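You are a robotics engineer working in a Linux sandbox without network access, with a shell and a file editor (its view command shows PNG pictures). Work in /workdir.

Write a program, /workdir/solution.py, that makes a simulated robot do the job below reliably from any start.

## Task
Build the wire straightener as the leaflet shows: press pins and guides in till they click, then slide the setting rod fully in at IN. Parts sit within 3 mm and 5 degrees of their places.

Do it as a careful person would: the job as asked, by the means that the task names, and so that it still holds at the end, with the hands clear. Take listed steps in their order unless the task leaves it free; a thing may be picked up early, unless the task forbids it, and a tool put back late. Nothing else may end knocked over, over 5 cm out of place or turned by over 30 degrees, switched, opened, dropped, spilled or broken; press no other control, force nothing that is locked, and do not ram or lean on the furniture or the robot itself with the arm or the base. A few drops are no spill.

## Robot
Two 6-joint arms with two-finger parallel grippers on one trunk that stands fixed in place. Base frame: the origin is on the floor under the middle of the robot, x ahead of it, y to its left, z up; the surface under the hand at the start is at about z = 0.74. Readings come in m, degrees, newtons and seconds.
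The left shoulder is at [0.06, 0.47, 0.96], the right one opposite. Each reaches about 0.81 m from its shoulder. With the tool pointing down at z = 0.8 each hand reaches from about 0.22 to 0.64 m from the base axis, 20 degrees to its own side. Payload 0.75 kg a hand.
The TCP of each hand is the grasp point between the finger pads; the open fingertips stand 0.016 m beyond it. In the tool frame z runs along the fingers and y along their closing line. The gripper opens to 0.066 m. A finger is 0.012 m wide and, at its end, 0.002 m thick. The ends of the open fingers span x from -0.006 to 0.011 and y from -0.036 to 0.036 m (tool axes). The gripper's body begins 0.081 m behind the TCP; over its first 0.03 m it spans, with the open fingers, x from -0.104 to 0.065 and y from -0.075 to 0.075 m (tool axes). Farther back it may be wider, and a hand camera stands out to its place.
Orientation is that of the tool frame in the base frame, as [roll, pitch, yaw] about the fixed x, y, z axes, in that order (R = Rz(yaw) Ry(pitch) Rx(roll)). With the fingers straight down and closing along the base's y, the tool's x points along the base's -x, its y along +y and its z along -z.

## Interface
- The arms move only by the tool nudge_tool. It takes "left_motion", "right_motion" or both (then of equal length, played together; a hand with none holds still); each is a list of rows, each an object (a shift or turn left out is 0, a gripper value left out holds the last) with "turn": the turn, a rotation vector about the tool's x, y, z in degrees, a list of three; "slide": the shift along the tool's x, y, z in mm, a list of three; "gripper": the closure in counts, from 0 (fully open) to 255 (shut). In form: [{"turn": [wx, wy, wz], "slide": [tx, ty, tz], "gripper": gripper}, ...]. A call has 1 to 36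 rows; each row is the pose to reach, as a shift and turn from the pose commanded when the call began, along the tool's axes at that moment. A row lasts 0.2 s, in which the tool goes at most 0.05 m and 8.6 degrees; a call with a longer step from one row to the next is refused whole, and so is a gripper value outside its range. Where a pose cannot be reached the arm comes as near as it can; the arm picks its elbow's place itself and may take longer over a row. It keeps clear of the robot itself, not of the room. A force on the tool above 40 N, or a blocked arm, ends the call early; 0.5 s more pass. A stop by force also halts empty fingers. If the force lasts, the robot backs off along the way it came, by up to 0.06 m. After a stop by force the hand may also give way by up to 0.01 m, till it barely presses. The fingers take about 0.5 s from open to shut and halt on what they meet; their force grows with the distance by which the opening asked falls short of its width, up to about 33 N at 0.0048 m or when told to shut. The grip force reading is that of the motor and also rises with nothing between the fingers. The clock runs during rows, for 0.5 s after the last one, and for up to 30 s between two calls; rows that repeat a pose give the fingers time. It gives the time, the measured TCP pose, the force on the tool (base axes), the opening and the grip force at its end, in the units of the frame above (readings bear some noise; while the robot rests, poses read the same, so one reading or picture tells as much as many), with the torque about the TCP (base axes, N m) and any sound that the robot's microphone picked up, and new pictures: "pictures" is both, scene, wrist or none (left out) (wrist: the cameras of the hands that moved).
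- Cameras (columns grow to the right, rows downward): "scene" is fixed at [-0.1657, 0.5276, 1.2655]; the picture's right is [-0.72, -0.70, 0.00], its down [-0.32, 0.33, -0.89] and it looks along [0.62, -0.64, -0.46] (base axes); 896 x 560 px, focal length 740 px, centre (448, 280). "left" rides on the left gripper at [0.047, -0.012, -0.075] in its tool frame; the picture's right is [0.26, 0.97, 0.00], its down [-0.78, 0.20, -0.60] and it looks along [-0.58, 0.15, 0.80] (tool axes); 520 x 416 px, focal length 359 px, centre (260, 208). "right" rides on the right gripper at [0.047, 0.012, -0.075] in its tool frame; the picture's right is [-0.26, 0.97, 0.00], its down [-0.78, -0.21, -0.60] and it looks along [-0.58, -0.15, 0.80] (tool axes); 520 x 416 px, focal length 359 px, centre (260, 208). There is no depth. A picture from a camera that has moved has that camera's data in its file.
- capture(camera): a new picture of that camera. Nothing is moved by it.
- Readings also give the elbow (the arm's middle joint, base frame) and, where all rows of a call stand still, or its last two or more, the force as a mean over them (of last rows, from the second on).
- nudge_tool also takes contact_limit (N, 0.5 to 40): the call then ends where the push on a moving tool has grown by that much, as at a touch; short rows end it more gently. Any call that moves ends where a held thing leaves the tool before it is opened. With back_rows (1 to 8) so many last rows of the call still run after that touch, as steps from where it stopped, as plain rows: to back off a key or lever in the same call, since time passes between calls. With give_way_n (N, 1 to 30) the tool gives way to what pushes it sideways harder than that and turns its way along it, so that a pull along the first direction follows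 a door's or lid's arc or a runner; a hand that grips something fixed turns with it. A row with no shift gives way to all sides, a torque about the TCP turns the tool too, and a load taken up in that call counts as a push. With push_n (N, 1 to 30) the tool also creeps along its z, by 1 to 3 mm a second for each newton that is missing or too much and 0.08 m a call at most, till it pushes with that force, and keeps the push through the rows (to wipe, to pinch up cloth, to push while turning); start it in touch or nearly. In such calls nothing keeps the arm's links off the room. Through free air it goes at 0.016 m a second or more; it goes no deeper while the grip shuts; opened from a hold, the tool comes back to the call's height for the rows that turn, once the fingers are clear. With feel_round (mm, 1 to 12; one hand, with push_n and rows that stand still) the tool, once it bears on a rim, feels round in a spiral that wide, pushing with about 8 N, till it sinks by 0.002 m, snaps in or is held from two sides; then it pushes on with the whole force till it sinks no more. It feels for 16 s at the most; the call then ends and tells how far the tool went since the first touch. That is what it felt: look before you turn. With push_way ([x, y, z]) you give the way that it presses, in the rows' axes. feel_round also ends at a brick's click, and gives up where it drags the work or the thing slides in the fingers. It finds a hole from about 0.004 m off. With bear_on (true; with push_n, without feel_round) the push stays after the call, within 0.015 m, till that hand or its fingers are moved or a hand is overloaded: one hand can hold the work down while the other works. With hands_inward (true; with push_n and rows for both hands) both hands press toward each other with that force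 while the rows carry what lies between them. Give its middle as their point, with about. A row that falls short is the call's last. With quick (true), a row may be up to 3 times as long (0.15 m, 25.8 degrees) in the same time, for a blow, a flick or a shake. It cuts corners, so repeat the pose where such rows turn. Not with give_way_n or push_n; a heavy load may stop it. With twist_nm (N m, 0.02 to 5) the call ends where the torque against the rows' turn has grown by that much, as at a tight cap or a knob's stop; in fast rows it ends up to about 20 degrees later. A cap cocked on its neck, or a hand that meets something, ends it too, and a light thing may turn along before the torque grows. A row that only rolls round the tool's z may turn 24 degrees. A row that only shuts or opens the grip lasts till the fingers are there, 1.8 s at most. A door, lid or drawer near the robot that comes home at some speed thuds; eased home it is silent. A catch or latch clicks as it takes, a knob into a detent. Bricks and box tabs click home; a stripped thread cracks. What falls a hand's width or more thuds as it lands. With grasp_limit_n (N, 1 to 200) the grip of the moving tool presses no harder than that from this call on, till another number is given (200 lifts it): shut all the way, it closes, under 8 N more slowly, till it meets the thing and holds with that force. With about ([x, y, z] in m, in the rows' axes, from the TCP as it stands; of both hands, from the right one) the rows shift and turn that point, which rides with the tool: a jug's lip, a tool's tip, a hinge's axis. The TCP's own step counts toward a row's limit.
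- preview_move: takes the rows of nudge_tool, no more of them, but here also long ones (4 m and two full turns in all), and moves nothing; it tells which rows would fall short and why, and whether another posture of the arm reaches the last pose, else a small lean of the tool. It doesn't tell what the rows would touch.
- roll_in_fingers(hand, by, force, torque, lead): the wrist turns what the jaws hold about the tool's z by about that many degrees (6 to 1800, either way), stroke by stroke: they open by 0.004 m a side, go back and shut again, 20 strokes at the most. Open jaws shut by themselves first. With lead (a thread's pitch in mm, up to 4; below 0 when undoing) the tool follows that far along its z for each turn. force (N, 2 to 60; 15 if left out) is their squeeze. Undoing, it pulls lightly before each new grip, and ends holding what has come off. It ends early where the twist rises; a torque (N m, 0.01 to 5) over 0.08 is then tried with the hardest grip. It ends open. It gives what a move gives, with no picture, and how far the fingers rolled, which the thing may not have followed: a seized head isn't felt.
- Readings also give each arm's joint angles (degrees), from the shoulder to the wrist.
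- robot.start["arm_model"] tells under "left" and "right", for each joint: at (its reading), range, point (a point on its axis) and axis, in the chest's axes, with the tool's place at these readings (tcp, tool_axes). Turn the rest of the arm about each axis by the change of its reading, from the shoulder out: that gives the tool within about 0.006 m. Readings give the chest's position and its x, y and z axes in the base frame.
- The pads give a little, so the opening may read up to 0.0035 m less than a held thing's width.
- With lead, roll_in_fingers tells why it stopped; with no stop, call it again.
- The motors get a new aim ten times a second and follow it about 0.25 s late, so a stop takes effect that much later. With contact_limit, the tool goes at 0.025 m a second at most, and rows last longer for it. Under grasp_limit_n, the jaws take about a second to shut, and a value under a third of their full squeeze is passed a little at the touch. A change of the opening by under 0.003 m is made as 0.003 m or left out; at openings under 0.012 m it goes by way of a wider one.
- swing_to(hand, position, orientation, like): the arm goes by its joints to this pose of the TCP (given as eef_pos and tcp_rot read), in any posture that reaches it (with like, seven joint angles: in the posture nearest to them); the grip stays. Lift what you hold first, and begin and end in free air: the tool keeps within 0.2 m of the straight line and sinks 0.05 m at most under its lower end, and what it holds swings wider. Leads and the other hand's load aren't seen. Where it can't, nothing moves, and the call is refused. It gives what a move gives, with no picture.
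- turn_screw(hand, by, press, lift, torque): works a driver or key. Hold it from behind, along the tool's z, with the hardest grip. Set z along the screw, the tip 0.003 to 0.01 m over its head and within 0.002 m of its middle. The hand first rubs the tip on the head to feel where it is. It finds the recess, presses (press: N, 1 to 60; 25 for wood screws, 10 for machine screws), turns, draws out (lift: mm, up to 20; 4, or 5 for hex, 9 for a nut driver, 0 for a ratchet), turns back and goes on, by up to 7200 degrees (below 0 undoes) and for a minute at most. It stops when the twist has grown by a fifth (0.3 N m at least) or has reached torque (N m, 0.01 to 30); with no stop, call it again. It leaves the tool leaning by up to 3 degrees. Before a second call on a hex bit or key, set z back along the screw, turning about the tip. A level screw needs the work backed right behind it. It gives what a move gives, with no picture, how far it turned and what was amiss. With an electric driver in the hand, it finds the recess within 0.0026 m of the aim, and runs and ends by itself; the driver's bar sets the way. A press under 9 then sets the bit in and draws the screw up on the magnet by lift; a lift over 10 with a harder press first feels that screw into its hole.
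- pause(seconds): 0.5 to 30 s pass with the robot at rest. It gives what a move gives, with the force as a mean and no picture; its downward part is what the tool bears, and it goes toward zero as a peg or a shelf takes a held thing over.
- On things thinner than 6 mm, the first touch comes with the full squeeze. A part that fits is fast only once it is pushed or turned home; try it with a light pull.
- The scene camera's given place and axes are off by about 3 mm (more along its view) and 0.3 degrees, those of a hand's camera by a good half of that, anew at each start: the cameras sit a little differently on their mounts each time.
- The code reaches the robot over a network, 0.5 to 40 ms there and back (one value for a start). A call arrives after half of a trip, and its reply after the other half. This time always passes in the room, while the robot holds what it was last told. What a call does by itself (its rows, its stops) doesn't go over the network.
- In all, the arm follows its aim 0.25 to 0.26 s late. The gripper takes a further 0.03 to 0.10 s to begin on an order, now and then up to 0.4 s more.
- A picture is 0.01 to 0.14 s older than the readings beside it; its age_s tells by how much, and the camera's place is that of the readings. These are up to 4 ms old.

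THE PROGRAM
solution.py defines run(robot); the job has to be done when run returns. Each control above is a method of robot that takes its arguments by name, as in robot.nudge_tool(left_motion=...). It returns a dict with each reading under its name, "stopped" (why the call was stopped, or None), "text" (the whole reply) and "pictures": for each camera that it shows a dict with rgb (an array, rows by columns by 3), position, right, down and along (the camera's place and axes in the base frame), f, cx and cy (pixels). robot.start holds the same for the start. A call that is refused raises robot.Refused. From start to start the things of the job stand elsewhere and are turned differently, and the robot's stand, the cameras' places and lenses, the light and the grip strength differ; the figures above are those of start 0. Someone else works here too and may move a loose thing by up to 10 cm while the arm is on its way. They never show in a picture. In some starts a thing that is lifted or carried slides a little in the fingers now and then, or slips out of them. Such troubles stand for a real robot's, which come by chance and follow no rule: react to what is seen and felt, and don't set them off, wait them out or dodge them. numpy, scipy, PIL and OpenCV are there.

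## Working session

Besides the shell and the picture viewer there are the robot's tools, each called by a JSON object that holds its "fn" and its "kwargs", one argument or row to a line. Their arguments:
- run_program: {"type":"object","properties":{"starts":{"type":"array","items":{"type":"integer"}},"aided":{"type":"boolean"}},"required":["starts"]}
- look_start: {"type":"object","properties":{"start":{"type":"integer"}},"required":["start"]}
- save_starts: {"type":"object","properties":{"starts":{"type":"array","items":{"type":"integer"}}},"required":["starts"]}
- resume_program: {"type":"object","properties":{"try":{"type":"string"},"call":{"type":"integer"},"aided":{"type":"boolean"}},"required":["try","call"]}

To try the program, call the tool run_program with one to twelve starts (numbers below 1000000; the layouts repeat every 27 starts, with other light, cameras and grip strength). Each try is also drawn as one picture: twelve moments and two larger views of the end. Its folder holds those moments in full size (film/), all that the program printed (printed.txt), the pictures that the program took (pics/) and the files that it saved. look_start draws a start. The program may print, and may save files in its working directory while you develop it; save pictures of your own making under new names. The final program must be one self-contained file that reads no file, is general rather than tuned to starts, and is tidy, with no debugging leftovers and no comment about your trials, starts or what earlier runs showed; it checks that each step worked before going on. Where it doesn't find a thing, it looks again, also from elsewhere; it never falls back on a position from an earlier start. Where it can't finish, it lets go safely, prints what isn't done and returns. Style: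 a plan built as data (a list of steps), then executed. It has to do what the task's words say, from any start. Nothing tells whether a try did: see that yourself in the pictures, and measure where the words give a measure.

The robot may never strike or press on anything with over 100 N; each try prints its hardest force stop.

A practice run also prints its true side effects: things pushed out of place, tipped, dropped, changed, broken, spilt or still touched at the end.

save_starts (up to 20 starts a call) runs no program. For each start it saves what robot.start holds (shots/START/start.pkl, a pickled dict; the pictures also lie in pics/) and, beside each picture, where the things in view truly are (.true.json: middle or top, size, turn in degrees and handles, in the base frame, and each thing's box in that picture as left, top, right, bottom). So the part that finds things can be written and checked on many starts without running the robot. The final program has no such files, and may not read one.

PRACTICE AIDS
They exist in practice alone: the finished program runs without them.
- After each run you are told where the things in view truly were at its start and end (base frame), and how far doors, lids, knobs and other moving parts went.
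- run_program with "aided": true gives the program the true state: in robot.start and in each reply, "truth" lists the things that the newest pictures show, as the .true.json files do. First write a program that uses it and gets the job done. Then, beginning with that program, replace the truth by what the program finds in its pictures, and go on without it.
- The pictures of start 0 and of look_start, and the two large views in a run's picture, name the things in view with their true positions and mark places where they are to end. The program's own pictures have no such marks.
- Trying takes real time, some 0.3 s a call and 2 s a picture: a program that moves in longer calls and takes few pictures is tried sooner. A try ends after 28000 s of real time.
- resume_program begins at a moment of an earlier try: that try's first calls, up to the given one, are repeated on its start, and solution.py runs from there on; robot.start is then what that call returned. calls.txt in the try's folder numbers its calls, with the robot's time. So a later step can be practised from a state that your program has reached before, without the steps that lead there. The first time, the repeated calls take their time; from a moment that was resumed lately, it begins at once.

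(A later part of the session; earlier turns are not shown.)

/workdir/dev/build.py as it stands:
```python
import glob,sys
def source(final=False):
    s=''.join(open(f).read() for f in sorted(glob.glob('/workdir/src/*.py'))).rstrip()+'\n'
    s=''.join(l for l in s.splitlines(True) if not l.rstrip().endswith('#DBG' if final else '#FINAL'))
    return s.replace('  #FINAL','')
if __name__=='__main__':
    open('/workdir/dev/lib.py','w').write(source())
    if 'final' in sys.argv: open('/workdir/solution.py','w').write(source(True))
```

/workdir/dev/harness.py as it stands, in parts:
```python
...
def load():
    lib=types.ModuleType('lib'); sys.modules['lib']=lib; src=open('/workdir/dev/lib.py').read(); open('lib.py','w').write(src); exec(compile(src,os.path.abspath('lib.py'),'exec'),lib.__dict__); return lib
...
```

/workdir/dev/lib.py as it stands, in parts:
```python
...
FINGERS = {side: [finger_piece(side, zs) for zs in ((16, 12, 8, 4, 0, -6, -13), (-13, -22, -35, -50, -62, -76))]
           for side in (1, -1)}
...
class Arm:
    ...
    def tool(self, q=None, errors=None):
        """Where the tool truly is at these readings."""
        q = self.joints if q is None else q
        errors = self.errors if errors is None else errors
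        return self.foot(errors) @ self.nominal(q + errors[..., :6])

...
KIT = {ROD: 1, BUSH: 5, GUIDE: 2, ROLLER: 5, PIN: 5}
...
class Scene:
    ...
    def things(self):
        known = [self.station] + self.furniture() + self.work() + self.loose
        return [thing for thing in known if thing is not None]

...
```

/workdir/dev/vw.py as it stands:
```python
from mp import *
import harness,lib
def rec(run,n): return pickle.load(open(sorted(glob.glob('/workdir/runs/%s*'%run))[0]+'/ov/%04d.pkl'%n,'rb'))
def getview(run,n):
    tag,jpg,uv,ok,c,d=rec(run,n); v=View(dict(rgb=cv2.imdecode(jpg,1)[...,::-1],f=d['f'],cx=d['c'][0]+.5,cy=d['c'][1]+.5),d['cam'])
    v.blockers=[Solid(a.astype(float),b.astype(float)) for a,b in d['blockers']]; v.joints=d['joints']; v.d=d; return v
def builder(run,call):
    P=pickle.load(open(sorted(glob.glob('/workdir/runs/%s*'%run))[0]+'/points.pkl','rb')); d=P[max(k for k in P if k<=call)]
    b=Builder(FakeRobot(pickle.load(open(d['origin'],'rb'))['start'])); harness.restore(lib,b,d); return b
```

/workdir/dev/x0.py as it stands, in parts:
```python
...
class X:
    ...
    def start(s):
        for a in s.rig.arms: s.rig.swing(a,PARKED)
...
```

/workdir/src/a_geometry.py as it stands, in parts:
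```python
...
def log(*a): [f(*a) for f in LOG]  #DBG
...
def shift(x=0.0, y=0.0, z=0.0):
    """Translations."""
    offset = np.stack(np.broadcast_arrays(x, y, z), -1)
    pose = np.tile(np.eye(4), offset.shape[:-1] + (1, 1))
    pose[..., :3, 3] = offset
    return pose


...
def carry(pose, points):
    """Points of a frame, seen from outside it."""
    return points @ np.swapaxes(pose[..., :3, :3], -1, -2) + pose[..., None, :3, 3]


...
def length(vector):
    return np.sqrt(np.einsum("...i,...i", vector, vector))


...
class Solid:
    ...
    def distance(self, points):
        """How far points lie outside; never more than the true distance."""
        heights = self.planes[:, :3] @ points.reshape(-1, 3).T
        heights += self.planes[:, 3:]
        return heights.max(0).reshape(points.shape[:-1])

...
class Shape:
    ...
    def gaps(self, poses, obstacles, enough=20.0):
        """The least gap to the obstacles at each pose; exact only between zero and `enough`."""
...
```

View /workdir/dbg/a.png

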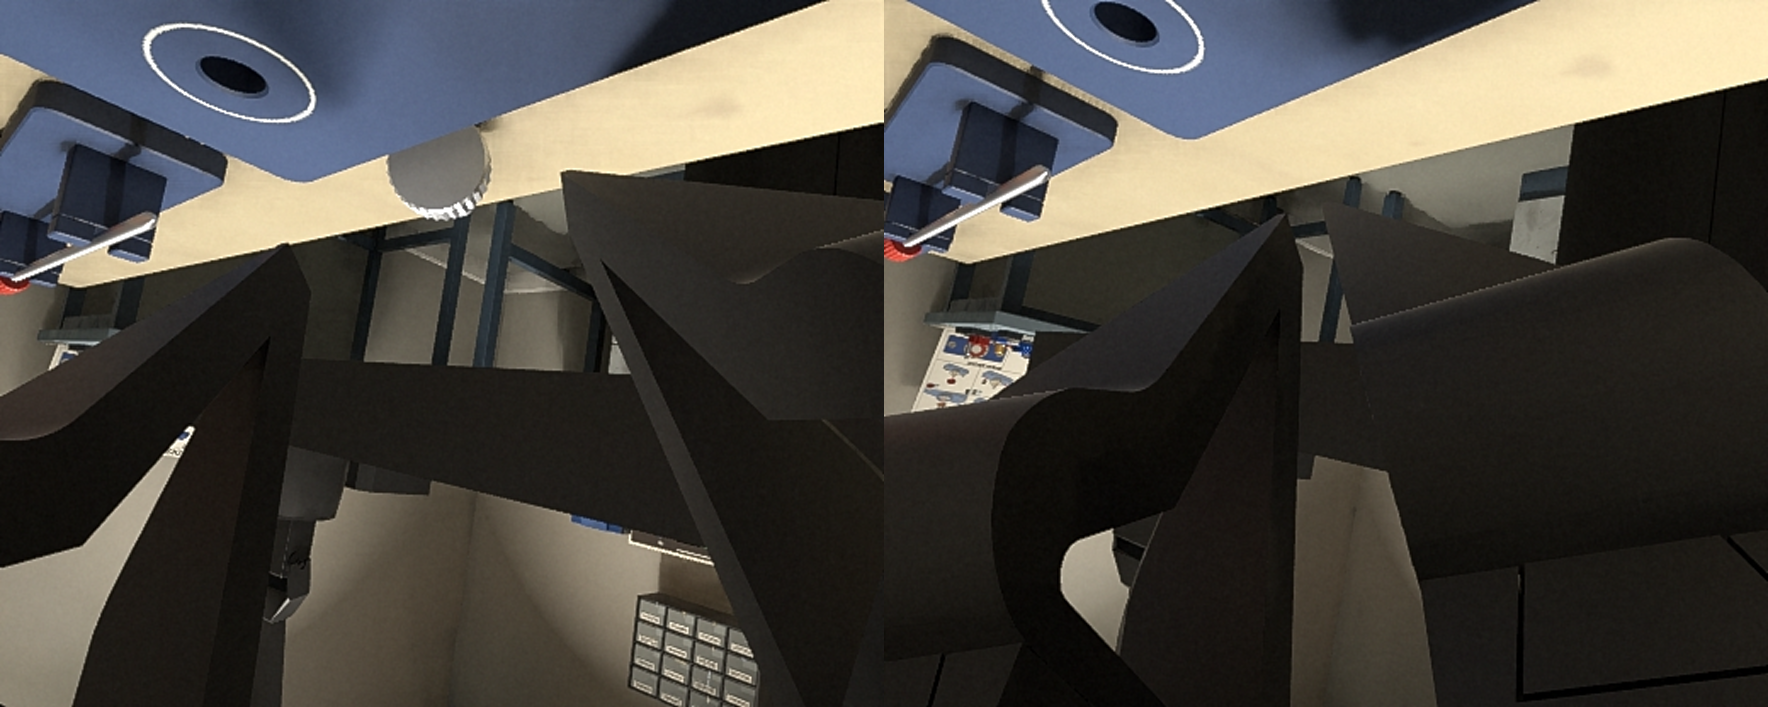

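```bash
cd /workdir; cat > dev/gs.py <<'E'
import re,glob,numpy as np,sys,pickle
rows=[]
for f in sorted(glob.glob('/workdir/runs/02[0-9]_*/log.txt')+glob.glob('/workdir/runs/01[5-9]_*/log.txt')):
    L=open(f).read().split('\nMOVE ')[1:]
    for k,m in enumerate(L):
        h=m.split('\n')[0]; v=[float(x) for x in re.findall(r'-?\d+\.?\d*',h.split(']')[0])]
        g=re.search(r'gripped (\S+) of (\S+) from (\S+) \[(.*?)\]',m); pre=m[:g.start()] if g else m.split('SETBACK')[0]
        st=[[float(x) for x in s.split()] for s in re.findall(r'settle \[(.*?)\]',pre)]
        rf=re.search(r'refit \w+ \[(.*?)\] (\S+) (\d+)',m)
        sb=re.search(r'SETBACK \w+ (.*)',m)
        rows.append(dict(run=f.split('/')[-2],k=k+1,name=h.split()[0],p=v,worth=float(re.search(r'worth (\S+)',h)[1]),tilt=float(re.search(r'tilt (\S+)',h)[1]),st=st,g=g and [float(g[i]) for i in (1,2,3)],sb=sb and sb[1][:40],rf=rf and (float(rf[2]),int(rf[3])),final='final' in h))
print(len(rows))
for r in rows:
    big=r['st'] and (len(r['st'])>=4 or np.linalg.norm(r['st'][0])>5)
    if (r['sb'] and 'fingers' in r['sb']) or big: print(r['run'],r['k'],r['name'],r['p'],r['worth'],r['tilt'],r['rf'],r['st'][:1],r['st'][-1:],len(r['st']),r['g'],r['sb'])
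E
python dev/gs.py | cut -c1-220
```

```text
1102
016_start13 1 bush [50.0, 17.2] 19.4 15.0 (0.67, 58) [[-0.5, -1.1, 1.9]] [[-0.1, 0.0, 0.5]] 4 [14.6, 16.0, 32.0] None
016_start6 2 bush [0.0, 17.2] 18.8 30.0 (0.65, 57) [[-1.5, 0.3, 0.4]] [[0.9, -0.1, 0.5]] 5 [15.1, 16.0, 36.0] None
016_start9 3 roller [50.0, 17.2] 14.5 30.0 (0.81, 84) [[3.2, 3.6, -2.0]] [[1.5, 4.0, -0.7]] 2 [32.7, 34.0, 54.0] None
017_start13 8 roller [562.2, 272.5, 756.4] 15.3 50.0 (0.76, 85) [[-3.4, 2.6, 1.5]] [[0.5, 0.6, -0.9]] 5 [33.1, 34.0, 54.0] None
017_start13 15 pin [453.4, -156.9, 763.7] 17.8 35.0 (0.78, 62) [[3.6, -1.4, 3.3]] [[-0.8, -0.3, -0.3]] 3 [20.5, 21.6, 37.6] None
017_start13 20 bush [408.8, 20.6, 749.4] 19.1 15.0 (0.81, 66) [[-1.6, 0.6, 0.1]] [[-1.1, -0.7, 0.8]] 5 [14.6, 16.0, 36.0] the bed is not where it was
017_start13 24 bush [398.4, 50.5, 749.4] 17.4 25.0 (0.75, 67) [[-1.9, 1.4, 0.1]] [[-0.7, 1.3, 1.2]] 5 [14.6, 16.0, 32.0] the bed is not where it was
017_start13 27 bush [399.2, 50.1, 749.4] 16.0 40.0 (0.83, 73) [[2.2, -1.9, 2.2]] [[1.3, -2.0, 0.4]] 4 [14.4, 16.0, 34.0] the bed is not where it was
017_start2 5 bush [608.8, 47.8, 750.1] 16.3 41.0 (0.69, 72) [[1.6, -1.1, -0.1]] [[-1.4, -0.1, -0.0]] 5 [14.9, 16.0, 30.0] None
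017_start2 17 bush [552.1, -22.8, 748.9] 11.4 31.0 (0.84, 57) [[4.6, -2.5, -2.7]] [[4.5, -1.3, -2.3]] 5 None the fingers do not get to the bush
017_start2 18 bush [551.6, -22.8, 749.3] 10.7 35.0 (0.72, 67) [[-1.3, 1.8, -2.5]] [[-1.2, 1.9, -1.7]] 5 [14.9, 16.0, 24.0] the bed is not where it was
017_start4 7 roller [341.4, 57.4, 755.9] 16.5 11.0 (0.79, 81) [[4.0, 2.2, 3.9]] [[-0.6, -0.2, 1.2]] 3 [33.0, 34.0, 54.0] None
017_start4 18 roller [500.7, -89.2, 768.0] 10.5 13.0 (0.82, 66) [[0.6, 0.9, 2.3]] [[1.4, -1.7, 1.5]] 5 [33.0, 34.0, 52.0] None
017_start6 13 pin [479.7, -35.4, 748.1] 16.0 35.0 (0.74, 71) [[-2.3, -0.5, -0.2]] [[-0.4, -0.6, 1.0]] 5 [20.5, 21.6, 37.6] None
018_start13 2 guide [536.1, -282.5, 745.9] 16.5 1.0 (0.66, 84) [[-1.3, -1.3, 2.6]] [[-0.3, 0.7, -0.4]] 4 [17.3, 17.6, 33.6] None
018_start6 4 guide [446.9, 36.5, 748.3] 19.3 15.0 (0.87, 53) [[-4.3, 0.7, 0.6]] [[0.2, -0.4, -0.5]] 5 [11.9, 12.0, 26.0] None
019_start13 2 guide [532.5, -275.9, 746.1] 16.0 1.0 (0.81, 84) [[-0.8, 0.2, 1.6]] [[0.6, 0.9, -1.2]] 4 [17.5, 17.6, 25.6] None
019_start52 1 guide [643.4, -207.0, 749.2] 16.5 31.0 (0.56, 66) [[-3.6, 0.9, -1.0]] [[-2.8, -0.2, -0.9]] 5 [25.6, 26.4, 42.4] None
019_start52 3 guide [504.4, -225.8, 762.1] 16.8 1.0 (0.63, 84) [[0.4, 0.3, 2.1]] [[-0.8, -0.1, 1.4]] 4 [17.5, 17.6, 29.6] None
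020_start13 3 bush [448.6, 213.3, 766.1] 19.3 14.0 (0.86, 65) [[0.2, -0.3, 1.6]] [[-0.0, -0.3, -1.1]] 5 [14.8, 16.0, 36.0] None
020_start13 13 pin [391.0, -156.9, 763.8] 18.1 35.0 (0.81, 63) [[0.1, -0.2, -1.5]] [[0.1, -1.1, 3.7]] 5 [20.5, 21.6, 41.6] stopped in row 5 (right hand): the held 
020_start20 2 bush [367.2, 6.4, 766.0] 19.6 10.0 (0.79, 82) [[2.3, -0.3, 1.1]] [[-1.0, 0.7, -0.8]] 5 [14.8, 16.0, 36.0] None
020_start20 10 roller [498.1, 125.6, 747.7] 18.3 4.0 (0.84, 92) [[1.3, -1.9, 1.3]] [[1.3, -1.9, 1.3]] 1 [32.6, 34.0, 54.0] the roller has slid in the fingers
020_start25 12 pin [467.8, -221.9, 763.8] 17.6 40.0 (0.79, 65) [[0.9, -0.2, 2.0]] [[-0.2, 0.2, -1.4]] 4 [20.7, 21.6, 41.6] None
020_start25 14 pin [320.8, -60.6, 748.9] 13.7 24.0 (0.8, 68) [[1.9, 0.7, 0.6]] [[-0.4, -0.4, 0.3]] 3 [20.7, 21.6, 37.6] the pin has slid in the fingers
020_start4 16 pin [436.4, -346.0, 748.9] 16.7 34.0 (0.78, 73) [[-1.7, 0.2, -1.2]] [[0.7, 1.0, -1.1]] 4 [20.5, 21.6, 35.6] None
020_start5 2 bush [301.0, 61.0, 750.1] 18.8 24.0 (0.82, 81) [[2.1, -0.5, -0.1]] [[0.5, -0.2, 0.3]] 5 [14.9, 16.0, 36.0] None
020_start7 5 bush [589.9, 268.0, 748.1] 13.1 30.0 (0.71, 72) [[-1.2, 0.0, 2.0]] [[-0.3, 1.5, 0.4]] 4 [14.9, 16.0, 32.0] None
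020_start9 5 bush [510.4, -119.5, 750.1] 18.3 6.0 (0.87, 85) [[-0.2, -2.0, 3.9]] [[-0.6, 0.3, 0.8]] 4 [14.6, 16.0, 26.0] None
020_start9 11 roller [616.3, 103.1, 747.8] 13.5 30.0 (0.78, 76) [[-2.1, -1.3, -1.2]] [[-2.0, 1.9, 1.7]] 5 [32.9, 34.0, 50.0] None
020_start9 14 pin [505.3, -161.2, 763.6] 17.3 40.0 (0.76, 66) [[1.7, -1.3, 1.6]] [[0.2, 0.8, -0.2]] 5 [20.5, 21.6, 41.6] None
021_start13 2 bush [448.7, 213.3, 766.1] 18.5 29.0 (0.78, 83) [[1.6, 1.4, 3.7]] [[-0.0, 0.7, 2.3]] 5 [14.8, 16.0, 36.0] None
021_start13 7 roller [561.8, 271.9, 757.1] 16.3 55.0 (0.75, 83) [[-3.0, 0.2, 2.1]] [[-1.2, -1.1, -0.9]] 4 [33.1, 34.0, 54.0] None
021_start13 9 roller [615.2, 243.1, 747.9] 12.8 30.0 (0.81, 74) [[-0.3, 0.8, 1.8]] [[1.1, 0.1, 0.2]] 5 [32.9, 34.0, 48.0] None
021_start2 10 roller [482.7, 161.7, 763.7] 13.3 39.0 (0.84, 90) [[-2.6, 1.2, -1.1]] [[-5.3, 0.7, -5.3]] 5 None the fingers do not get to the roller
021_start2 15 roller [565.8, 29.0, 747.9] 7.4 40.0 (0.78, 77) [[4.6, 3.1, -3.6]] [[2.6, 1.8, -2.0]] 5 [33.0, 34.0, 42.0] the roller does not go in
021_start2 16 roller [413.4, 104.5, 773.1] 11.3 41.0 (0.72, 84) [[-0.1, 0.8, 0.7]] [[-0.1, 0.8, 0.7]] 1 [33.0, 34.0, 48.0] the roller has slid in the fingers
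021_start2 22 pin [422.3, -172.0, 748.8] 16.5 39.0 (0.7, 75) [[-1.9, -2.4, -3.3]] [[3.4, 1.5, 0.4]] 5 [20.5, 21.6, 29.6] None
021_start2 23 pin [423.1, -235.1, 765.0] 17.7 55.0 (0.74, 28) [[1.5, 0.1, 1.8]] [[-0.1, -1.2, -2.6]] 5 [20.5, 21.6, 37.6] None
021_start2 25 guide [566.2, -196.4, 749.2] 15.6 1.0 (0.64, 96) [[0.7, 0.2, 1.5]] [[0.2, 1.2, 1.3]] 5 [25.4, 26.4, 30.4] None
021_start2 27 rod [354.9, 37.9, 769.8] 19.2 18.0 (0.77, 110) [[2.6, 0.4, 0.8]] [[1.7, -0.1, -0.9]] 5 [11.6, 13.0, 33.0] None
021_start25 5 bush [499.2, -114.7, 750.1] 20.7 5.0 (0.82, 77) [[3.0, 1.6, 3.8]] [[0.2, 1.2, 1.5]] 2 [15.0, 16.0, 28.0] None
021_start25 13 pin [467.9, -221.7, 763.7] 16.0 45.0 (0.69, 65) [[2.4, -1.0, 1.5]] [[1.3, 0.6, -0.4]] 5 [20.7, 21.6, 41.6] None
021_start25 14 pin [461.0, -28.2, 749.0] 13.5 26.0 (0.76, 69) [[1.5, 0.3, 0.6]] [[-0.7, -1.7, 1.5]] 2 [20.7, 21.6, 37.6] the pin has slid in the fingers
021_start4 3 bush [473.9, 17.3, 750.1] 18.8 25.0 (0.85, 80) [[0.6, 0.8, 1.6]] [[-1.3, -0.5, -0.4]] 5 [14.8, 16.0, 36.0] None
021_start5 1 bush [393.1, 104.4, 766.1] 18.2 34.0 (0.76, 74) [[2.1, -0.2, 1.0]] [[2.0, 0.1, 1.0]] 5 [14.9, 16.0, 36.0] None
021_start5 4 bush [531.0, 89.9, 766.1] 14.1 50.0 (0.72, 76) [[1.9, -1.1, 1.8]] [[-1.3, -0.0, -1.8]] 5 [14.9, 16.0, 36.0] None
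021_start5 10 roller [632.4, 160.3, 755.2] 17.3 25.0 (0.74, 86) [[-1.7, 0.1, 1.0]] [[0.5, -0.5, 1.4]] 2 [33.1, 34.0, 44.0] the roller has slid in the fingers
021_start7 2 bush [489.5, 293.8, 766.2] 19.4 15.0 (0.74, 80) [[2.2, 0.6, 0.5]] [[1.3, -0.3, 0.3]] 4 [14.9, 16.0, 36.0] None
021_start7 6 bush [520.3, 276.0, 748.0] 17.9 0.0 (0.86, 49) [[-0.8, 2.0, -1.6]] [[0.4, -2.2, 1.3]] 4 [19.5, 20.0, 34.0] None
021_start7 18 pin [564.5, -153.8, 748.8] 20.6 15.0 (0.83, 66) [[2.3, -1.5, 2.9]] [[1.9, -1.2, 2.4]] 5 [20.6, 21.6, 39.6] None
022_start15 5 bush [506.9, -170.0, 748.1] 17.6 32.0 (0.54, 47) [[2.4, -2.4, -0.0]] [[-1.5, -0.5, -3.0]] 5 [14.7, 16.0, 26.0] None
022_start15 14 pin [509.8, -211.8, 763.6] 18.5 25.0 (0.79, 63) [[0.1, -0.8, 3.0]] [[0.4, 0.4, 0.7]] 4 [20.3, 21.6, 41.6] None
022_start17 7 roller [607.0, 345.5, 763.7] 16.5 1.0 (0.81, 93) [[1.9, 0.6, 0.8]] [[-0.3, -0.1, 1.4]] 4 [32.4, 34.0, 50.0] None
022_start17 14 pin [435.8, -162.2, 749.0] 15.4 29.0 (0.74, 63) [[-0.5, 2.1, -6.1]] [[-0.1, 0.6, 0.3]] 3 [20.5, 21.6, 37.6] None
022_start17 15 pin [321.7, -8.7, 748.9] 12.1 42.0 (0.68, 44) [[1.1, -2.9, -6.4]] [[0.7, -5.3, -3.7]] 5 None the fingers do not get to the pin
022_start17 16 pin [322.1, -5.4, 749.1] 10.8 39.0 (0.8, 73) [[-1.4, 3.4, -7.8]] [[-1.1, 5.1, -6.1]] 5 None the fingers do not get to the pin
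022_start17 17 pin [323.5, -2.8, 748.9] 6.6 34.0 (0.8, 72) [[-1.4, 2.0, -4.9]] [[-1.3, 3.5, -3.5]] 5 None the fingers do not get to the pin
022_start17 18 pin [324.0, -2.6, 748.9] 6.2 34.0 (0.69, 53) [[1.2, -1.1, -2.5]] [[1.5, -2.2, -1.4]] 5 [0.0, 21.6, 41.6] the fingers missed the pin
022_start18 16 pin [285.7, -181.1, 748.9] 16.7 11.0 (0.72, 59) [[0.4, -1.1, -3.9]] [[0.8, -2.4, -3.3]] 5 [38.7, 40.0, 48.0] None
022_start19 14 pin [442.0, -173.8, 763.8] 16.8 40.0 (0.77, 64) [[1.8, 0.6, 0.5]] [[0.4, 0.5, 0.6]] 4 [20.5, 21.6, 37.6] None
022_start19 20 guide [380.7, -139.8, 765.5] 13.4 39.0 (0.83, 58) [[-1.7, -0.5, 1.1]] [[-2.0, -2.3, 0.5]] 5 [11.7, 12.0, 28.0] None
022_start22 3 bush [352.2, 85.4, 750.0] 18.4 30.0 (0.78, 79) [[1.5, 1.3, 3.3]] [[0.8, 0.2, -0.7]] 4 [14.7, 16.0, 34.0] None
022_start23 15 pin [468.9, -160.7, 749.0] 21.6 5.0 (0.82, 54) [[-0.2, 1.2, 1.6]] [[-0.3, -0.0, 1.5]] 4 [20.4, 21.6, 35.6] None
022_start24 17 guide [498.0, -287.3, 746.1] 14.4 30.0 (0.75, 67) [[1.0, 3.1, -0.9]] [[0.9, 2.7, -0.9]] 5 [17.3, 17.6, 23.6] None
022_start26 2 bush [512.0, 288.7, 766.1] 19.5 10.0 (0.67, 69) [[-0.2, -0.1, 1.5]] [[0.7, -0.1, 0.9]] 4 [14.7, 16.0, 36.0] None
022_start31 4 bush [640.8, 229.3, 750.2] 22.0 30.0 (0.79, 79) [[1.2, 0.8, 1.6]] [[1.0, 0.2, 1.2]] 4 [15.0, 16.0, 32.0] None
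023_start108 1 bush [563.8, 195.2, 766.1] 15.2 44.0 (0.77, 76) [[3.5, 3.0, 2.7]] [[-0.6, -1.0, -0.3]] 4 [14.8, 16.0, 32.0] None
023_start108 2 bush [570.7, -93.9, 750.0] 17.7 35.0 (0.85, 87) [[-1.1, 0.7, 1.7]] [[1.4, -0.1, -0.4]] 5 [14.8, 16.0, 36.0] None
023_start108 4 bush [356.9, 95.5, 748.1] 11.4 32.0 (0.73, 73) [[1.0, 0.4, -0.5]] [[1.0, 0.4, -0.5]] 1 [14.8, 16.0, 26.0] the bush has slid in the fingers
023_start108 5 bush [362.1, 140.3, 764.0] 14.1 40.0 (0.69, 72) [[-2.2, 0.7, -0.1]] [[-0.7, -1.2, -1.1]] 5 [14.8, 16.0, 32.0] None
023_start108 13 pin [447.3, -166.0, 763.8] 17.9 35.0 (0.78, 64) [[1.7, 1.4, 2.1]] [[-0.9, 0.0, -0.7]] 4 [20.6, 21.6, 41.6] None
023_start109 12 pin [443.9, -215.3, 763.8] 18.0 35.0 (0.75, 64) [[2.9, -1.4, 4.6]] [[-0.4, 0.4, 1.5]] 2 [20.7, 21.6, 41.6] None
023_start109 16 pin [408.3, -330.9, 748.9] 10.3 27.0 (0.74, 70) [[-0.3, 0.5, -0.9]] [[-0.3, 0.5, -0.9]] 1 [20.7, 21.6, 41.6] the pin has slid in the fingers
023_start110 1 bush [401.6, -132.9, 750.1] 18.6 26.0 (0.72, 79) [[0.6, 1.1, -1.9]] [[0.2, -0.4, 1.1]] 5 [14.8, 16.0, 36.0] None
023_start110 15 pin [471.7, -38.8, 779.5] 11.7 30.0 (0.63, 52) [[1.3, 0.9, 1.6]] [[-0.2, -2.2, 0.0]] 5 [20.7, 21.6, 41.6] None
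023_start110 21 pin [419.8, -175.4, 748.8] 16.4 39.0 (0.67, 76) [[-2.0, -2.0, -3.4]] [[2.2, 2.7, 0.6]] 5 [20.7, 21.6, 29.6] None
023_start111 8 roller [465.5, 258.1, 763.7] 13.0 35.0 (0.67, 85) [[2.4, -3.1, -1.9]] [[-1.1, 1.3, 0.7]] 5 [32.8, 34.0, 54.0] None
023_start111 18 guide [620.4, -102.9, 746.2] 15.0 44.0 (0.61, 68) [[-3.6, 5.3, -6.1]] [[-4.6, 4.8, -4.3]] 5 None the fingers do not get to the guide
023_start115 7 roller [620.0, 445.6, 747.7] 15.7 15.0 (0.85, 92) [[2.4, -1.8, 1.3]] [[-3.1, 0.4, 1.6]] 5 [32.9, 34.0, 54.0] None
023_start115 18 guide [579.0, -33.0, 762.4] 12.2 54.0 (0.51, 86) [[1.0, 1.7, -0.2]] [[1.0, 1.7, -0.2]] 1 [17.4, 26.4, 34.4] the fingers missed the guide
023_start115 20 guide [574.3, -29.5, 762.1] 11.1 45.0 (0.75, 96) [[-0.2, 0.4, 0.4]] [[-0.2, 0.4, 0.4]] 1 [30.0, 26.4, 46.4] the fingers missed the guide
023_start115 21 guide [574.3, -29.2, 762.3] 10.5 46.0 (0.65, 92) [[0.6, 1.5, -0.7]] [[0.6, 1.5, -0.7]] 1 [30.0, 26.4, 46.4] the fingers missed the guide
023_start115 22 guide [573.3, -27.7, 762.3] 8.5 44.0 (0.73, 96) [[-1.0, -1.4, 0.1]] [[-1.0, -1.4, 0.1]] 1 [30.0, 26.4, 46.4] the fingers missed the guide
023_start116 17 guide [430.9, -293.1, 746.0] 13.2 30.0 (0.85, 67) [[-0.6, 0.8, -3.8]] [[-0.1, -0.4, -2.1]] 5 [17.5, 17.6, 23.6] None
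023_start125 2 bush [565.4, 238.4, 750.0] 20.0 0.0 (0.75, 85) [[-0.2, 0.1, 3.3]] [[0.6, 0.4, 1.0]] 4 [14.7, 16.0, 36.0] None
023_start125 5 bush [553.3, 428.4, 748.1] 14.4 60.0 (0.73, 79) [[0.3, -1.2, -2.6]] [[-1.6, 0.4, 0.9]] 5 [14.7, 16.0, 32.0] None
023_start125 12 pin [506.8, -7.6, 764.2] 18.2 25.0 (0.76, 61) [[0.5, 1.1, 1.8]] [[2.2, -1.3, 1.3]] 5 [20.6, 21.6, 41.6] None
023_start125 15 pin [323.1, 1.4, 748.9] 11.9 43.0 (0.64, 44) [[0.6, -2.7, -5.1]] [[0.5, -4.7, -2.7]] 5 None the fingers do not get to the pin
023_start125 16 pin [325.3, -0.5, 748.9] 21.0 4.0 (0.75, 77) [[0.5, -0.6, 2.4]] [[-0.8, 0.2, 0.2]] 4 [8.6, 10.0, 26.0] stopped in row 9 (left hand): the held t
024_start108 2 guide [413.8, -237.5, 762.4] 17.0 38.0 (0.76, 84) [[-0.6, -0.5, -2.2]] [[-0.3, -0.6, -2.0]] 5 [17.4, 17.6, 33.6] None
024_start108 4 guide [590.2, -217.2, 762.2] 13.6 46.0 (0.64, 96) [[1.7, 2.3, -3.8]] [[-2.4, 0.3, 0.3]] 5 [25.5, 26.4, 42.4] None
025_start1000 6 roller [331.4, -13.4, 747.8] 13.7 34.0 (0.65, 84) [[2.9, -0.1, -2.1]] [[1.3, 0.7, -1.6]] 5 [33.1, 34.0, 54.0] None
025_start1000 21 rod [391.3, 43.0, 770.2] 16.5 0.0 (0.8, 112) [[1.0, -0.7, 2.2]] [[-0.1, -1.1, 1.3]] 4 [11.5, 13.0, 29.0] None
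025_start1003 7 roller [337.0, 61.9, 756.3] 16.3 10.0 (0.74, 80) [[-0.1, 2.0, 1.9]] [[2.7, -0.3, 2.7]] 5 [33.0, 34.0, 54.0] None
025_start1005 13 pin [471.5, -201.3, 763.9] 17.8 35.0 (0.74, 64) [[1.5, 0.8, 1.8]] [[-0.6, 0.9, 1.4]] 4 [20.5, 21.6, 41.6] None
025_start1005 14 pin [483.0, -135.9, 763.7] 16.3 45.0 (0.76, 64) [[-1.2, -0.8, -2.0]] [[1.3, 0.2, 0.7]] 5 [20.5, 21.6, 41.6] None
025_start1005 16 guide [555.6, -243.2, 762.1] 17.1 0.0 (0.8, 96) [[0.0, -0.6, 1.7]] [[-0.6, 0.9, 1.3]] 5 [25.5, 26.4, 36.4] None
025_start1008 19 pin [411.6, -184.0, 764.9] 17.0 39.0 (0.73, 71) [[-1.8, -0.9, 1.8]] [[0.6, 1.7, -1.4]] 4 [20.8, 21.6, 37.6] None
025_start1009 22 guide [634.8, -157.1, 746.2] 11.6 29.0 (0.8, 67) [[0.7, 1.8, -1.0]] [[0.9, 1.9, -0.4]] 5 [17.0, 17.6, 23.6] None
025_start1009 24 rod [391.6, 130.5, 769.5] 19.1 14.0 (0.81, 112) [[1.9, -0.7, 1.1]] [[0.2, -0.2, 0.6]] 4 [11.5, 13.0, 33.0] None
025_start1011 3 bush [455.0, 335.2, 750.0] 18.5 30.0 (0.68, 79) [[-0.6, 1.2, -3.5]] [[1.3, -0.3, 0.3]] 4 [14.8, 16.0, 36.0] None
025_start1013 12 pin [504.4, -159.2, 763.8] 16.4 46.0 (0.79, 62) [[2.7, 0.5, 1.8]] [[0.3, -0.4, -0.5]] 4 [20.7, 21.6, 41.6] None
025_start1016 15 pin [324.1, 0.1, 748.8] 12.2 47.0 (0.61, 41) [[-2.3, -5.7, -2.3]] [[-1.7, -0.0, -0.0]] 5 [20.6, 21.6, 29.6] None
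025_start1016 21 rod [504.1, -69.7, 762.7] 18.0 7.0 (0.55, 116) [[1.7, 0.1, 0.9]] [[0.4, -0.9, 1.2]] 5 [11.4, 13.0, 29.0] out of reach
025_start1016 27 rod [413.8, -3.0, 764.0] 17.2 18.0 (0.85, 116) [[0.6, -0.6, 2.3]] [[1.1, -0.5, 1.6]] 5 [11.4, 13.0, 29.0] the bed is not where it was
025_start1018 3 bush [505.0, 253.3, 766.0] 19.0 20.0 (0.72, 80) [[1.8, 0.8, -5.6]] [[-0.6, 0.4, -1.2]] 4 [15.1, 16.0, 36.0] None
```

```bash
cd /workdir/dev; export OMP_NUM_THREADS=1; python build.py; cat > gb.py <<'E'
from vw import *
import re
np.set_printoptions(precision=1,suppress=True,linewidth=200)
cases=[('022_start17',14),('022_start17',15),('022_start17',16),('022_start17',17),('022_start17',18),('023_start125',15),('025_start1016',15),('023_start111',18),('021_start2',10),('021_start2',15),('021_start2',22),('023_start110',21),('022_start18',16),('023_start116',17),('025_start1018',3),('025_start1011',3),('024_start108',4)]
for run,k in cases:
    d=sorted(glob.glob('/workdir/runs/%s*'%run))[0]; m=open(d+'/log.txt').read().split('\nMOVE ')[k]
    call=int(re.search(r'#\d+ c(\d+)',m)[1]); hand=m.split()[1]
    b=builder(run,call); arm=b.arms[hand=='right']
    C=[x for x in pickle.load(open(d+'/calls.pkl','rb')) if call<x[-1]<call+14 and x[0]==hand]
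    op=re.search(r'gripped \S+ of \S+ from (\S+)',m.split('SETBACK')[0]); op=float(op[1]) if op else 29.6
    p=np.array([float(x) for x in re.findall(r'-?\d+\.?\d*',m.split(']')[0])])
    print('==',run,k,m.split('\n')[0],op)
    cs=[x for x in C if x[2]=='creep']; i=[j for j,x in enumerate(C) if x[2]=='creep']
    for x in [C[i[0]-1],C[i[-1]]] if i else []:
        T=arm.tool(x[5]); out=[]
        for th in b.scene.things():
            if th.model in KIT and length(th.place-p)<8: continue
            for s in th.solids:
                for side,pcs in FINGERS.items():
                    for j,pc in enumerate(pcs):
                        g=pc.gaps((T@shift(y=side*op/2))[None],[s],9.0)[0]
                        if g<7:
                            P=pc.points+[0,side*op/2,0]; dd=s.distance(carry(T,P)); out.append((round(g,1),th.model.name,'f%+d'%side,P[dd.argmin()].round(0).tolist(),round(dd.min(),1)))
                g=arm.body_shape.gaps(T[None],[s],14.0)[0]
                if g<13: P=arm.body_shape.points; out.append((round(g,1),th.model.name,'body',P[s.distance(carry(T,P)).argmin()].tolist()))
        print('   z',100*T[:3,2],'y',100*T[:3,1],'F',x[7],[tuple(float(v) if isinstance(v,np.floating) else v for v in o) for o in sorted(out)[:3]])
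E
python gb.py 2>&1 | cut -c1-260
```

```text
== 022_start17 14 pin right [ 435.8 -162.2  749. ] final worth 15.4 tilt 29 t 798 37.6
   z [ 25.8 -40.4 -87.8] y [85.4 52.   1.1] F [1.1 1.9 2.5] [(5.9, 'tray', 'f+1', [12.0, 28.0, 0.0], 5.9)]
   z [ 24.7 -41.8 -87.4] y [85.8 51.3 -0.3] F [ 1.1  1.5 -2.6] [(3.1, 'station', 'f+1', [8.0, 21.0, 16.0], 3.1), (3.2, 'station', 'f-1', [8.0, -19.0, 16.0], 3.2), (4.2, 'tray', 'f+1', [13.0, 31.0, -6.0], 4.2)]
== 022_start17 15 pin right [321.7  -8.7 748.9] final worth 12.1 tilt 42 t 900 29.6
   z [-37.6  57.8 -72.4] y [-52.4 -77.7 -34.8] F [-4.3 -6.5  7.5] [(0.5, 'tray', 'f-1', [8.0, -15.0, 16.0], 0.5), (4.9, 'tray', 'f+1', [13.0, 16.0, -6.0], 4.9), (5.3, 'station', 'f+1', [8.0, 17.0, 16.0], 5.3)]
   z [-37.3  58.1 -72.3] y [-51.2 -77.9 -36.1] F [ 6.   3.9 16.5] [(0.7, 'tray', 'f-1', [8.0, -15.0, 16.0], 0.7), (4.3, 'station', 'f+1', [8.0, 17.0, 16.0], 4.3), (4.7, 'tray', 'f+1', [13.0, 16.0, -6.0], 4.7)]
== 022_start17 16 pin right [322.1  -5.4 749.1] final worth 10.8 tilt 39 t 959 29.6
   z [-37.5  48.7 -78.8] y [40.7 85.1 33.3] F [-5.9 -9.  12. ] [(2.7, 'tray', 'f-1', [-10.0, -27.0, -6.0], 2.7), (3.1, 'tray', 'f+1', [-2.0, 15.0, 16.0], 3.1), (5.6, 'tray', 'f-1', [-13.0, -30.0, -13.0], 5.6)]
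   z [-37.1  48.9 -78.9] y [39.9 85.2 34. ] F [  1.1 -10.2  35.4] [(2.0, 'tray', 'f-1', [-10.0, -27.0, -6.0], 2.0), (2.6, 'tray', 'f+1', [-2.0, 15.0, 16.0], 2.6), (4.9, 'tray', 'f-1', [-13.0, -30.0, -13.0], 4.9)]
== 022_start17 17 pin right [323.5  -2.8 748.9] final worth 6.6 tilt 34 t 1107 29.6
   z [-31.1  46.8 -82.7] y [39.4 85.6 33.6] F [-5. -8.  8.] [(0.7, 'tray', 'f+1', [-2.0, 15.0, 16.0], 0.7), (2.2, 'tray', 'f-1', [-7.0, -15.0, 0.0], 2.2), (4.9, 'tray', 'f-1', [-13.0, -30.0, -13.0], 4.9)]
   z [-30.2  47.1 -82.9] y [40.  85.2 33.8] F [ 0.4 -0.8 15.9] [(0.1, 'tray', 'f+1', [-2.0, 15.0, 16.0], 0.1), (2.3, 'tray', 'f-1', [-7.0, -15.0, 0.0], 2.3), (4.3, 'tray', 'f-1', [-13.0, -30.0, -13.0], 4.3)]
== 022_start17 18 pin right [324.   -2.6 748.9] final worth 6.2 tilt 34 t 1164 41.6
   z [-30.6  46.2 -83.2] y [-37.8 -86.1 -34. ] F [-5.  -7.8  4.3] [(0.7, 'tray', 'f-1', [8.0, -21.0, 16.0], 0.7), (1.8, 'station', 'f+1', [8.0, 23.0, 16.0], 1.8), (2.8, 'tray', 'f+1', [13.0, 22.0, -6.0], 2.8)]
   z [-30.   46.2 -83.5] y [-37.9 -86.1 -34. ] F [4.6 1.7 9.7] [(0.1, 'tray', 'f-1', [8.0, -21.0, 16.0], 0.1), (1.1, 'station', 'f+1', [8.0, 23.0, 16.0], 1.1), (2.4, 'tray', 'f+1', [13.0, 22.0, -6.0], 2.4)]
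== 023_start125 15 pin right [323.1   1.4 748.9] final worth 11.9 tilt 43 t 941 29.6
   z [-35.7  57.7 -73.5] y [-53.9 -77.  -34.2] F [-4.8 -7.1  7.6] [(-0.5, 'tray', 'f-1', [8.0, -15.0, 16.0], -0.5), (4.5, 'station', 'f+1', [8.0, 17.0, 16.0], 4.5), (4.9, 'tray', 'f+1', [13.0, 16.0, -6.0], 4.9)]
   z [-35.2  57.9 -73.5] y [-53.2 -77.  -35.2] F [ 7.   2.9 14. ] [(-0.6, 'tray', 'f-1', [8.0, -15.0, 16.0], -0.6), (3.3, 'station', 'f+1', [8.0, 17.0, 16.0], 3.3), (4.6, 'tray', 'f+1', [13.0, 16.0, -6.0], 4.6)]
== 025_start1016 15 pin right [324.1   0.1 748.8] final worth 12.2 tilt 47 t 893 29.6
   z [-43.6  60.6 -66.5] y [-53.  -77.  -35.4] F [-5.5 -4.1  7.8] [(2.0, 'tray', 'f-1', [9.0, -15.0, 12.0], 2.0), (4.2, 'station', 'f+1', [8.0, 17.0, 16.0], 4.2), (4.2, 'tray', 'f+1', [14.0, 16.0, -13.0], 4.2)]
   z [-44.2  59.4 -67.2] y [-52.1 -78.  -34.8] F [-8.9 -7.6 15.3] [(0.4, 'station', 'f+1', [8.0, 17.0, 16.0], 0.4), (1.9, 'tray', 'f-1', [10.0, -21.0, 8.0], 1.9), (5.1, 'tray', 'f+1', [16.0, 17.0, -22.0], 5.1)]
== 023_start111 18 guide right [ 620.4 -102.9  746.2] [340.4 -34.9 753.4] worth 15.0 tilt 44 t 1122 29.6
   z [ 67.9 -11.3 -72.6] y [16.  98.7 -0.5] F [-10.1  -7.6   8.9] [(5.6, 'tray', 'f-1', [13.0, -16.0, -6.0], 5.6), (10.4, 'pin', 'body', [26.0, 76.0, -74.0]), (10.9, 'guide', 'body', [51.0, 30.0, -71.0])]
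   z [ 67.4 -10.9 -73. ] y [15.8 98.7 -0.2] F [-11.   -4.   18.9] [(5.1, 'tray', 'f-1', [13.0, -16.0, -6.0], 5.1), (10.1, 'pin', 'body', [26.0, 76.0, -74.0]), (11.1, 'guide', 'body', [65.0, 30.0, -84.0])]
== 021_start2 10 roller left [482.7 161.7 763.7] final worth 13.3 tilt 39 t 830 29.6
   z [-43.2 -50.2 -74.9] y [-75.8  65.3  -0. ] F [-0.3  1.6  3.7] [(0.2, 'tray', 'f+1', [-2.0, 17.0, 16.0], 0.2), (0.2, 'tray', 'f-1', [-2.0, -15.0, 16.0], 0.2)]
   z [-42.1 -50.5 -75.4] y [-76.   64.9  -1. ] F [-7.   3.1  1. ] [(1.3, 'tray', 'f+1', [-2.0, 17.0, 16.0], 1.3), (1.6, 'tray', 'f-1', [-2.0, -15.0, 16.0], 1.6)]
== 021_start2 15 roller left [565.8  29.  747.9] final worth 7.4 tilt 40 t 1171 42.0
   z [ 16.8 -63.6 -75.3] y [96.7 25.5  0. ] F [-11.3  10.5   9.7] [(0.4, 'station', 'f-1', [8.0, -24.0, 16.0], 0.4), (0.5, 'station', 'f+1', [8.0, 21.0, 16.0], 0.5), (5.3, 'bed', 'f-1', [1.0, -36.0, -13.0], 5.3)]
   z [ 17.5 -63.6 -75.2] y [96.5 26.   0.4] F [0.6 3.8 3.2] [(0.5, 'station', 'f-1', [8.0, -24.0, 16.0], 0.5), (0.6, 'station', 'f+1', [8.0, 21.0, 16.0], 0.6), (3.6, 'bed', 'f-1', [1.0, -36.0, -13.0], 5.2)]
== 021_start2 22 pin right [ 422.3 -172.   748.8] [ 423.4 -235.4  764.8] worth 16.5 tilt 39 t 1721 29.6
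   z [  1.5 -62.9 -77.7] y [  4.1 -77.6  62.9] F [ 8.4 11.5 -0.5] [(0.5, 'station', 'f-1', [8.0, -17.0, 16.0], 0.5), (1.7, 'roller', 'f-1', [28.0, -44.0, -50.0], 2.1), (4.7, 'tray', 'f+1', [8.0, 15.0, 16.0], 4.7)]
   z [  1.9 -63.2 -77.5] y [  2.9 -77.5  63.2] F [11.6  9.7 -0.3] [(0.0, 'station', 'f-1', [8.0, -17.0, 16.0], 0.0), (0.6, 'roller', 'f-1', [28.0, -44.0, -50.0], 1.4), (2.9, 'bed', 'f-1', [16.0, -34.0, -22.0], 2.9)]
== 023_start110 21 pin right [ 419.8 -175.4  748.8] [ 431.  -239.2  764.8] worth 16.4 tilt 39 t 1358 29.6
   z [  1.8 -62.4 -78.2] y [  3.2 -78.1  62.4] F [ 8.4 12.2 -1.5] [(0.8, 'station', 'f-1', [8.0, -17.0, 16.0], 0.8), (2.8, 'roller', 'f-1', [28.0, -44.0, -50.0], 3.2), (4.9, 'tray', 'f+1', [8.0, 15.0, 16.0], 4.9)]
   z [  1.2 -63.3 -77.4] y [  1.4 -77.4  63.3] F [9.3 6.2 1.6] [(0.6, 'station', 'f-1', [-2.0, -17.0, 16.0], 0.6), (1.1, 'roller', 'f-1', [28.0, -44.0, -50.0], 2.8), (3.8, 'bed', 'f-1', [19.0, -40.0, -35.0], 3.8)]
== 022_start18 16 pin right [ 285.7 -181.1  748.9] [ 347.9 -186.5  764.8] worth 16.7 tilt 11 t 1062 48.0
   z [ -0.4 -19.4 -98.1] y [ -4.1 -98.   19.4] F [ 0.1  1.4 15.9] [(0.7, 'tray', 'f-1', [11.0, -31.0, 4.0], 0.7), (4.7, 'tray', 'f+1', [9.0, 24.0, 12.0], 4.7), (4.9, 'station', 'f-1', [-2.0, -26.0, 16.0], 4.9)]
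   z [ -0.4 -19.1 -98.2] y [ -3.8 -98.1  19.1] F [-6.4 -4.  37.4] [(0.4, 'tray', 'f-1', [11.0, -31.0, 4.0], 0.4), (4.1, 'tray', 'f+1', [9.0, 24.0, 12.0], 4.1), (4.2, 'station', 'f-1', [-2.0, -26.0, 16.0], 4.2)]
== 023_start116 17 guide right [ 430.9 -293.1  746. ] [ 362.9 -242.   769.4] worth 13.2 tilt 30 t 1233 23.6
   z [-39.3 -28.6 -87.4] y [-64.1  76.7   3.7] F [7.9 4.9 2.7] [(0.2, 'tray', 'f+1', [-7.0, 21.0, 0.0], 0.2), (2.7, 'station', 'f-1', [-2.0, -14.0, 16.0], 2.7), (3.7, 'station', 'f+1', [-2.0, 12.0, 16.0], 3.7)]
   z [-39.5 -28.7 -87.3] y [-64.6  76.2   4.2] F [-2.1 -0.8 14.7] [(1.3, 'station', 'f-1', [-2.0, -14.0, 16.0], 1.3), (2.0, 'tray', 'f+1', [-7.0, 21.0, 0.0], 2.0), (2.4, 'station', 'f+1', [-2.0, 12.0, 16.0], 2.4)]
== 025_start1018 3 bush left [505.  253.3 766. ] final worth 19.0 tilt 20 t 203 36.0
   z [-33.8  -1.4 -94.1] y [  7.2 -99.7  -1.1] F [ 4.4 -1.7  1.8] []
   z [-34.8  -1.5 -93.7] y [  7.1 -99.7  -1. ] F [-8.1  3.9  1.3] []
== 025_start1011 3 bush left [455.  335.2 750. ] final worth 18.5 tilt 30 t 176 36.0
   z [-44.2 -10.6 -89.1] y [ 24.6 -96.9  -0.6] F [ 0.8 -0.1  2.8] []
   z [-44.8 -10.8 -88.8] y [ 24.4 -97.   -0.6] F [ 8.7 -2.1 -5.1] [(6.1, 'station', 'f+1', [8.0, 20.0, 16.0], 6.1)]
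== 024_start108 4 guide right [ 590.2 -217.2  762.2] [ 572.3 -188.6  765. ] worth 13.6 tilt 46 t 1385 42.4
   z [ 54.6 -44.2 -71.1] y [64.1 76.8  1.5] F [-11.8  -6.4   8.2] [(1.4, 'tray', 'f-1', [8.0, -24.0, 16.0], 1.4), (2.1, 'tray', 'f+1', [8.0, 21.0, 16.0], 2.1)]
   z [ 54.5 -44.4 -71.2] y [64.8 76.1  2.2] F [1.9 0.7 3.6] [(1.1, 'tray', 'f-1', [8.0, -24.0, 16.0], 1.1), (3.8, 'tray', 'f+1', [8.0, 21.0, 16.0], 3.8)]
```

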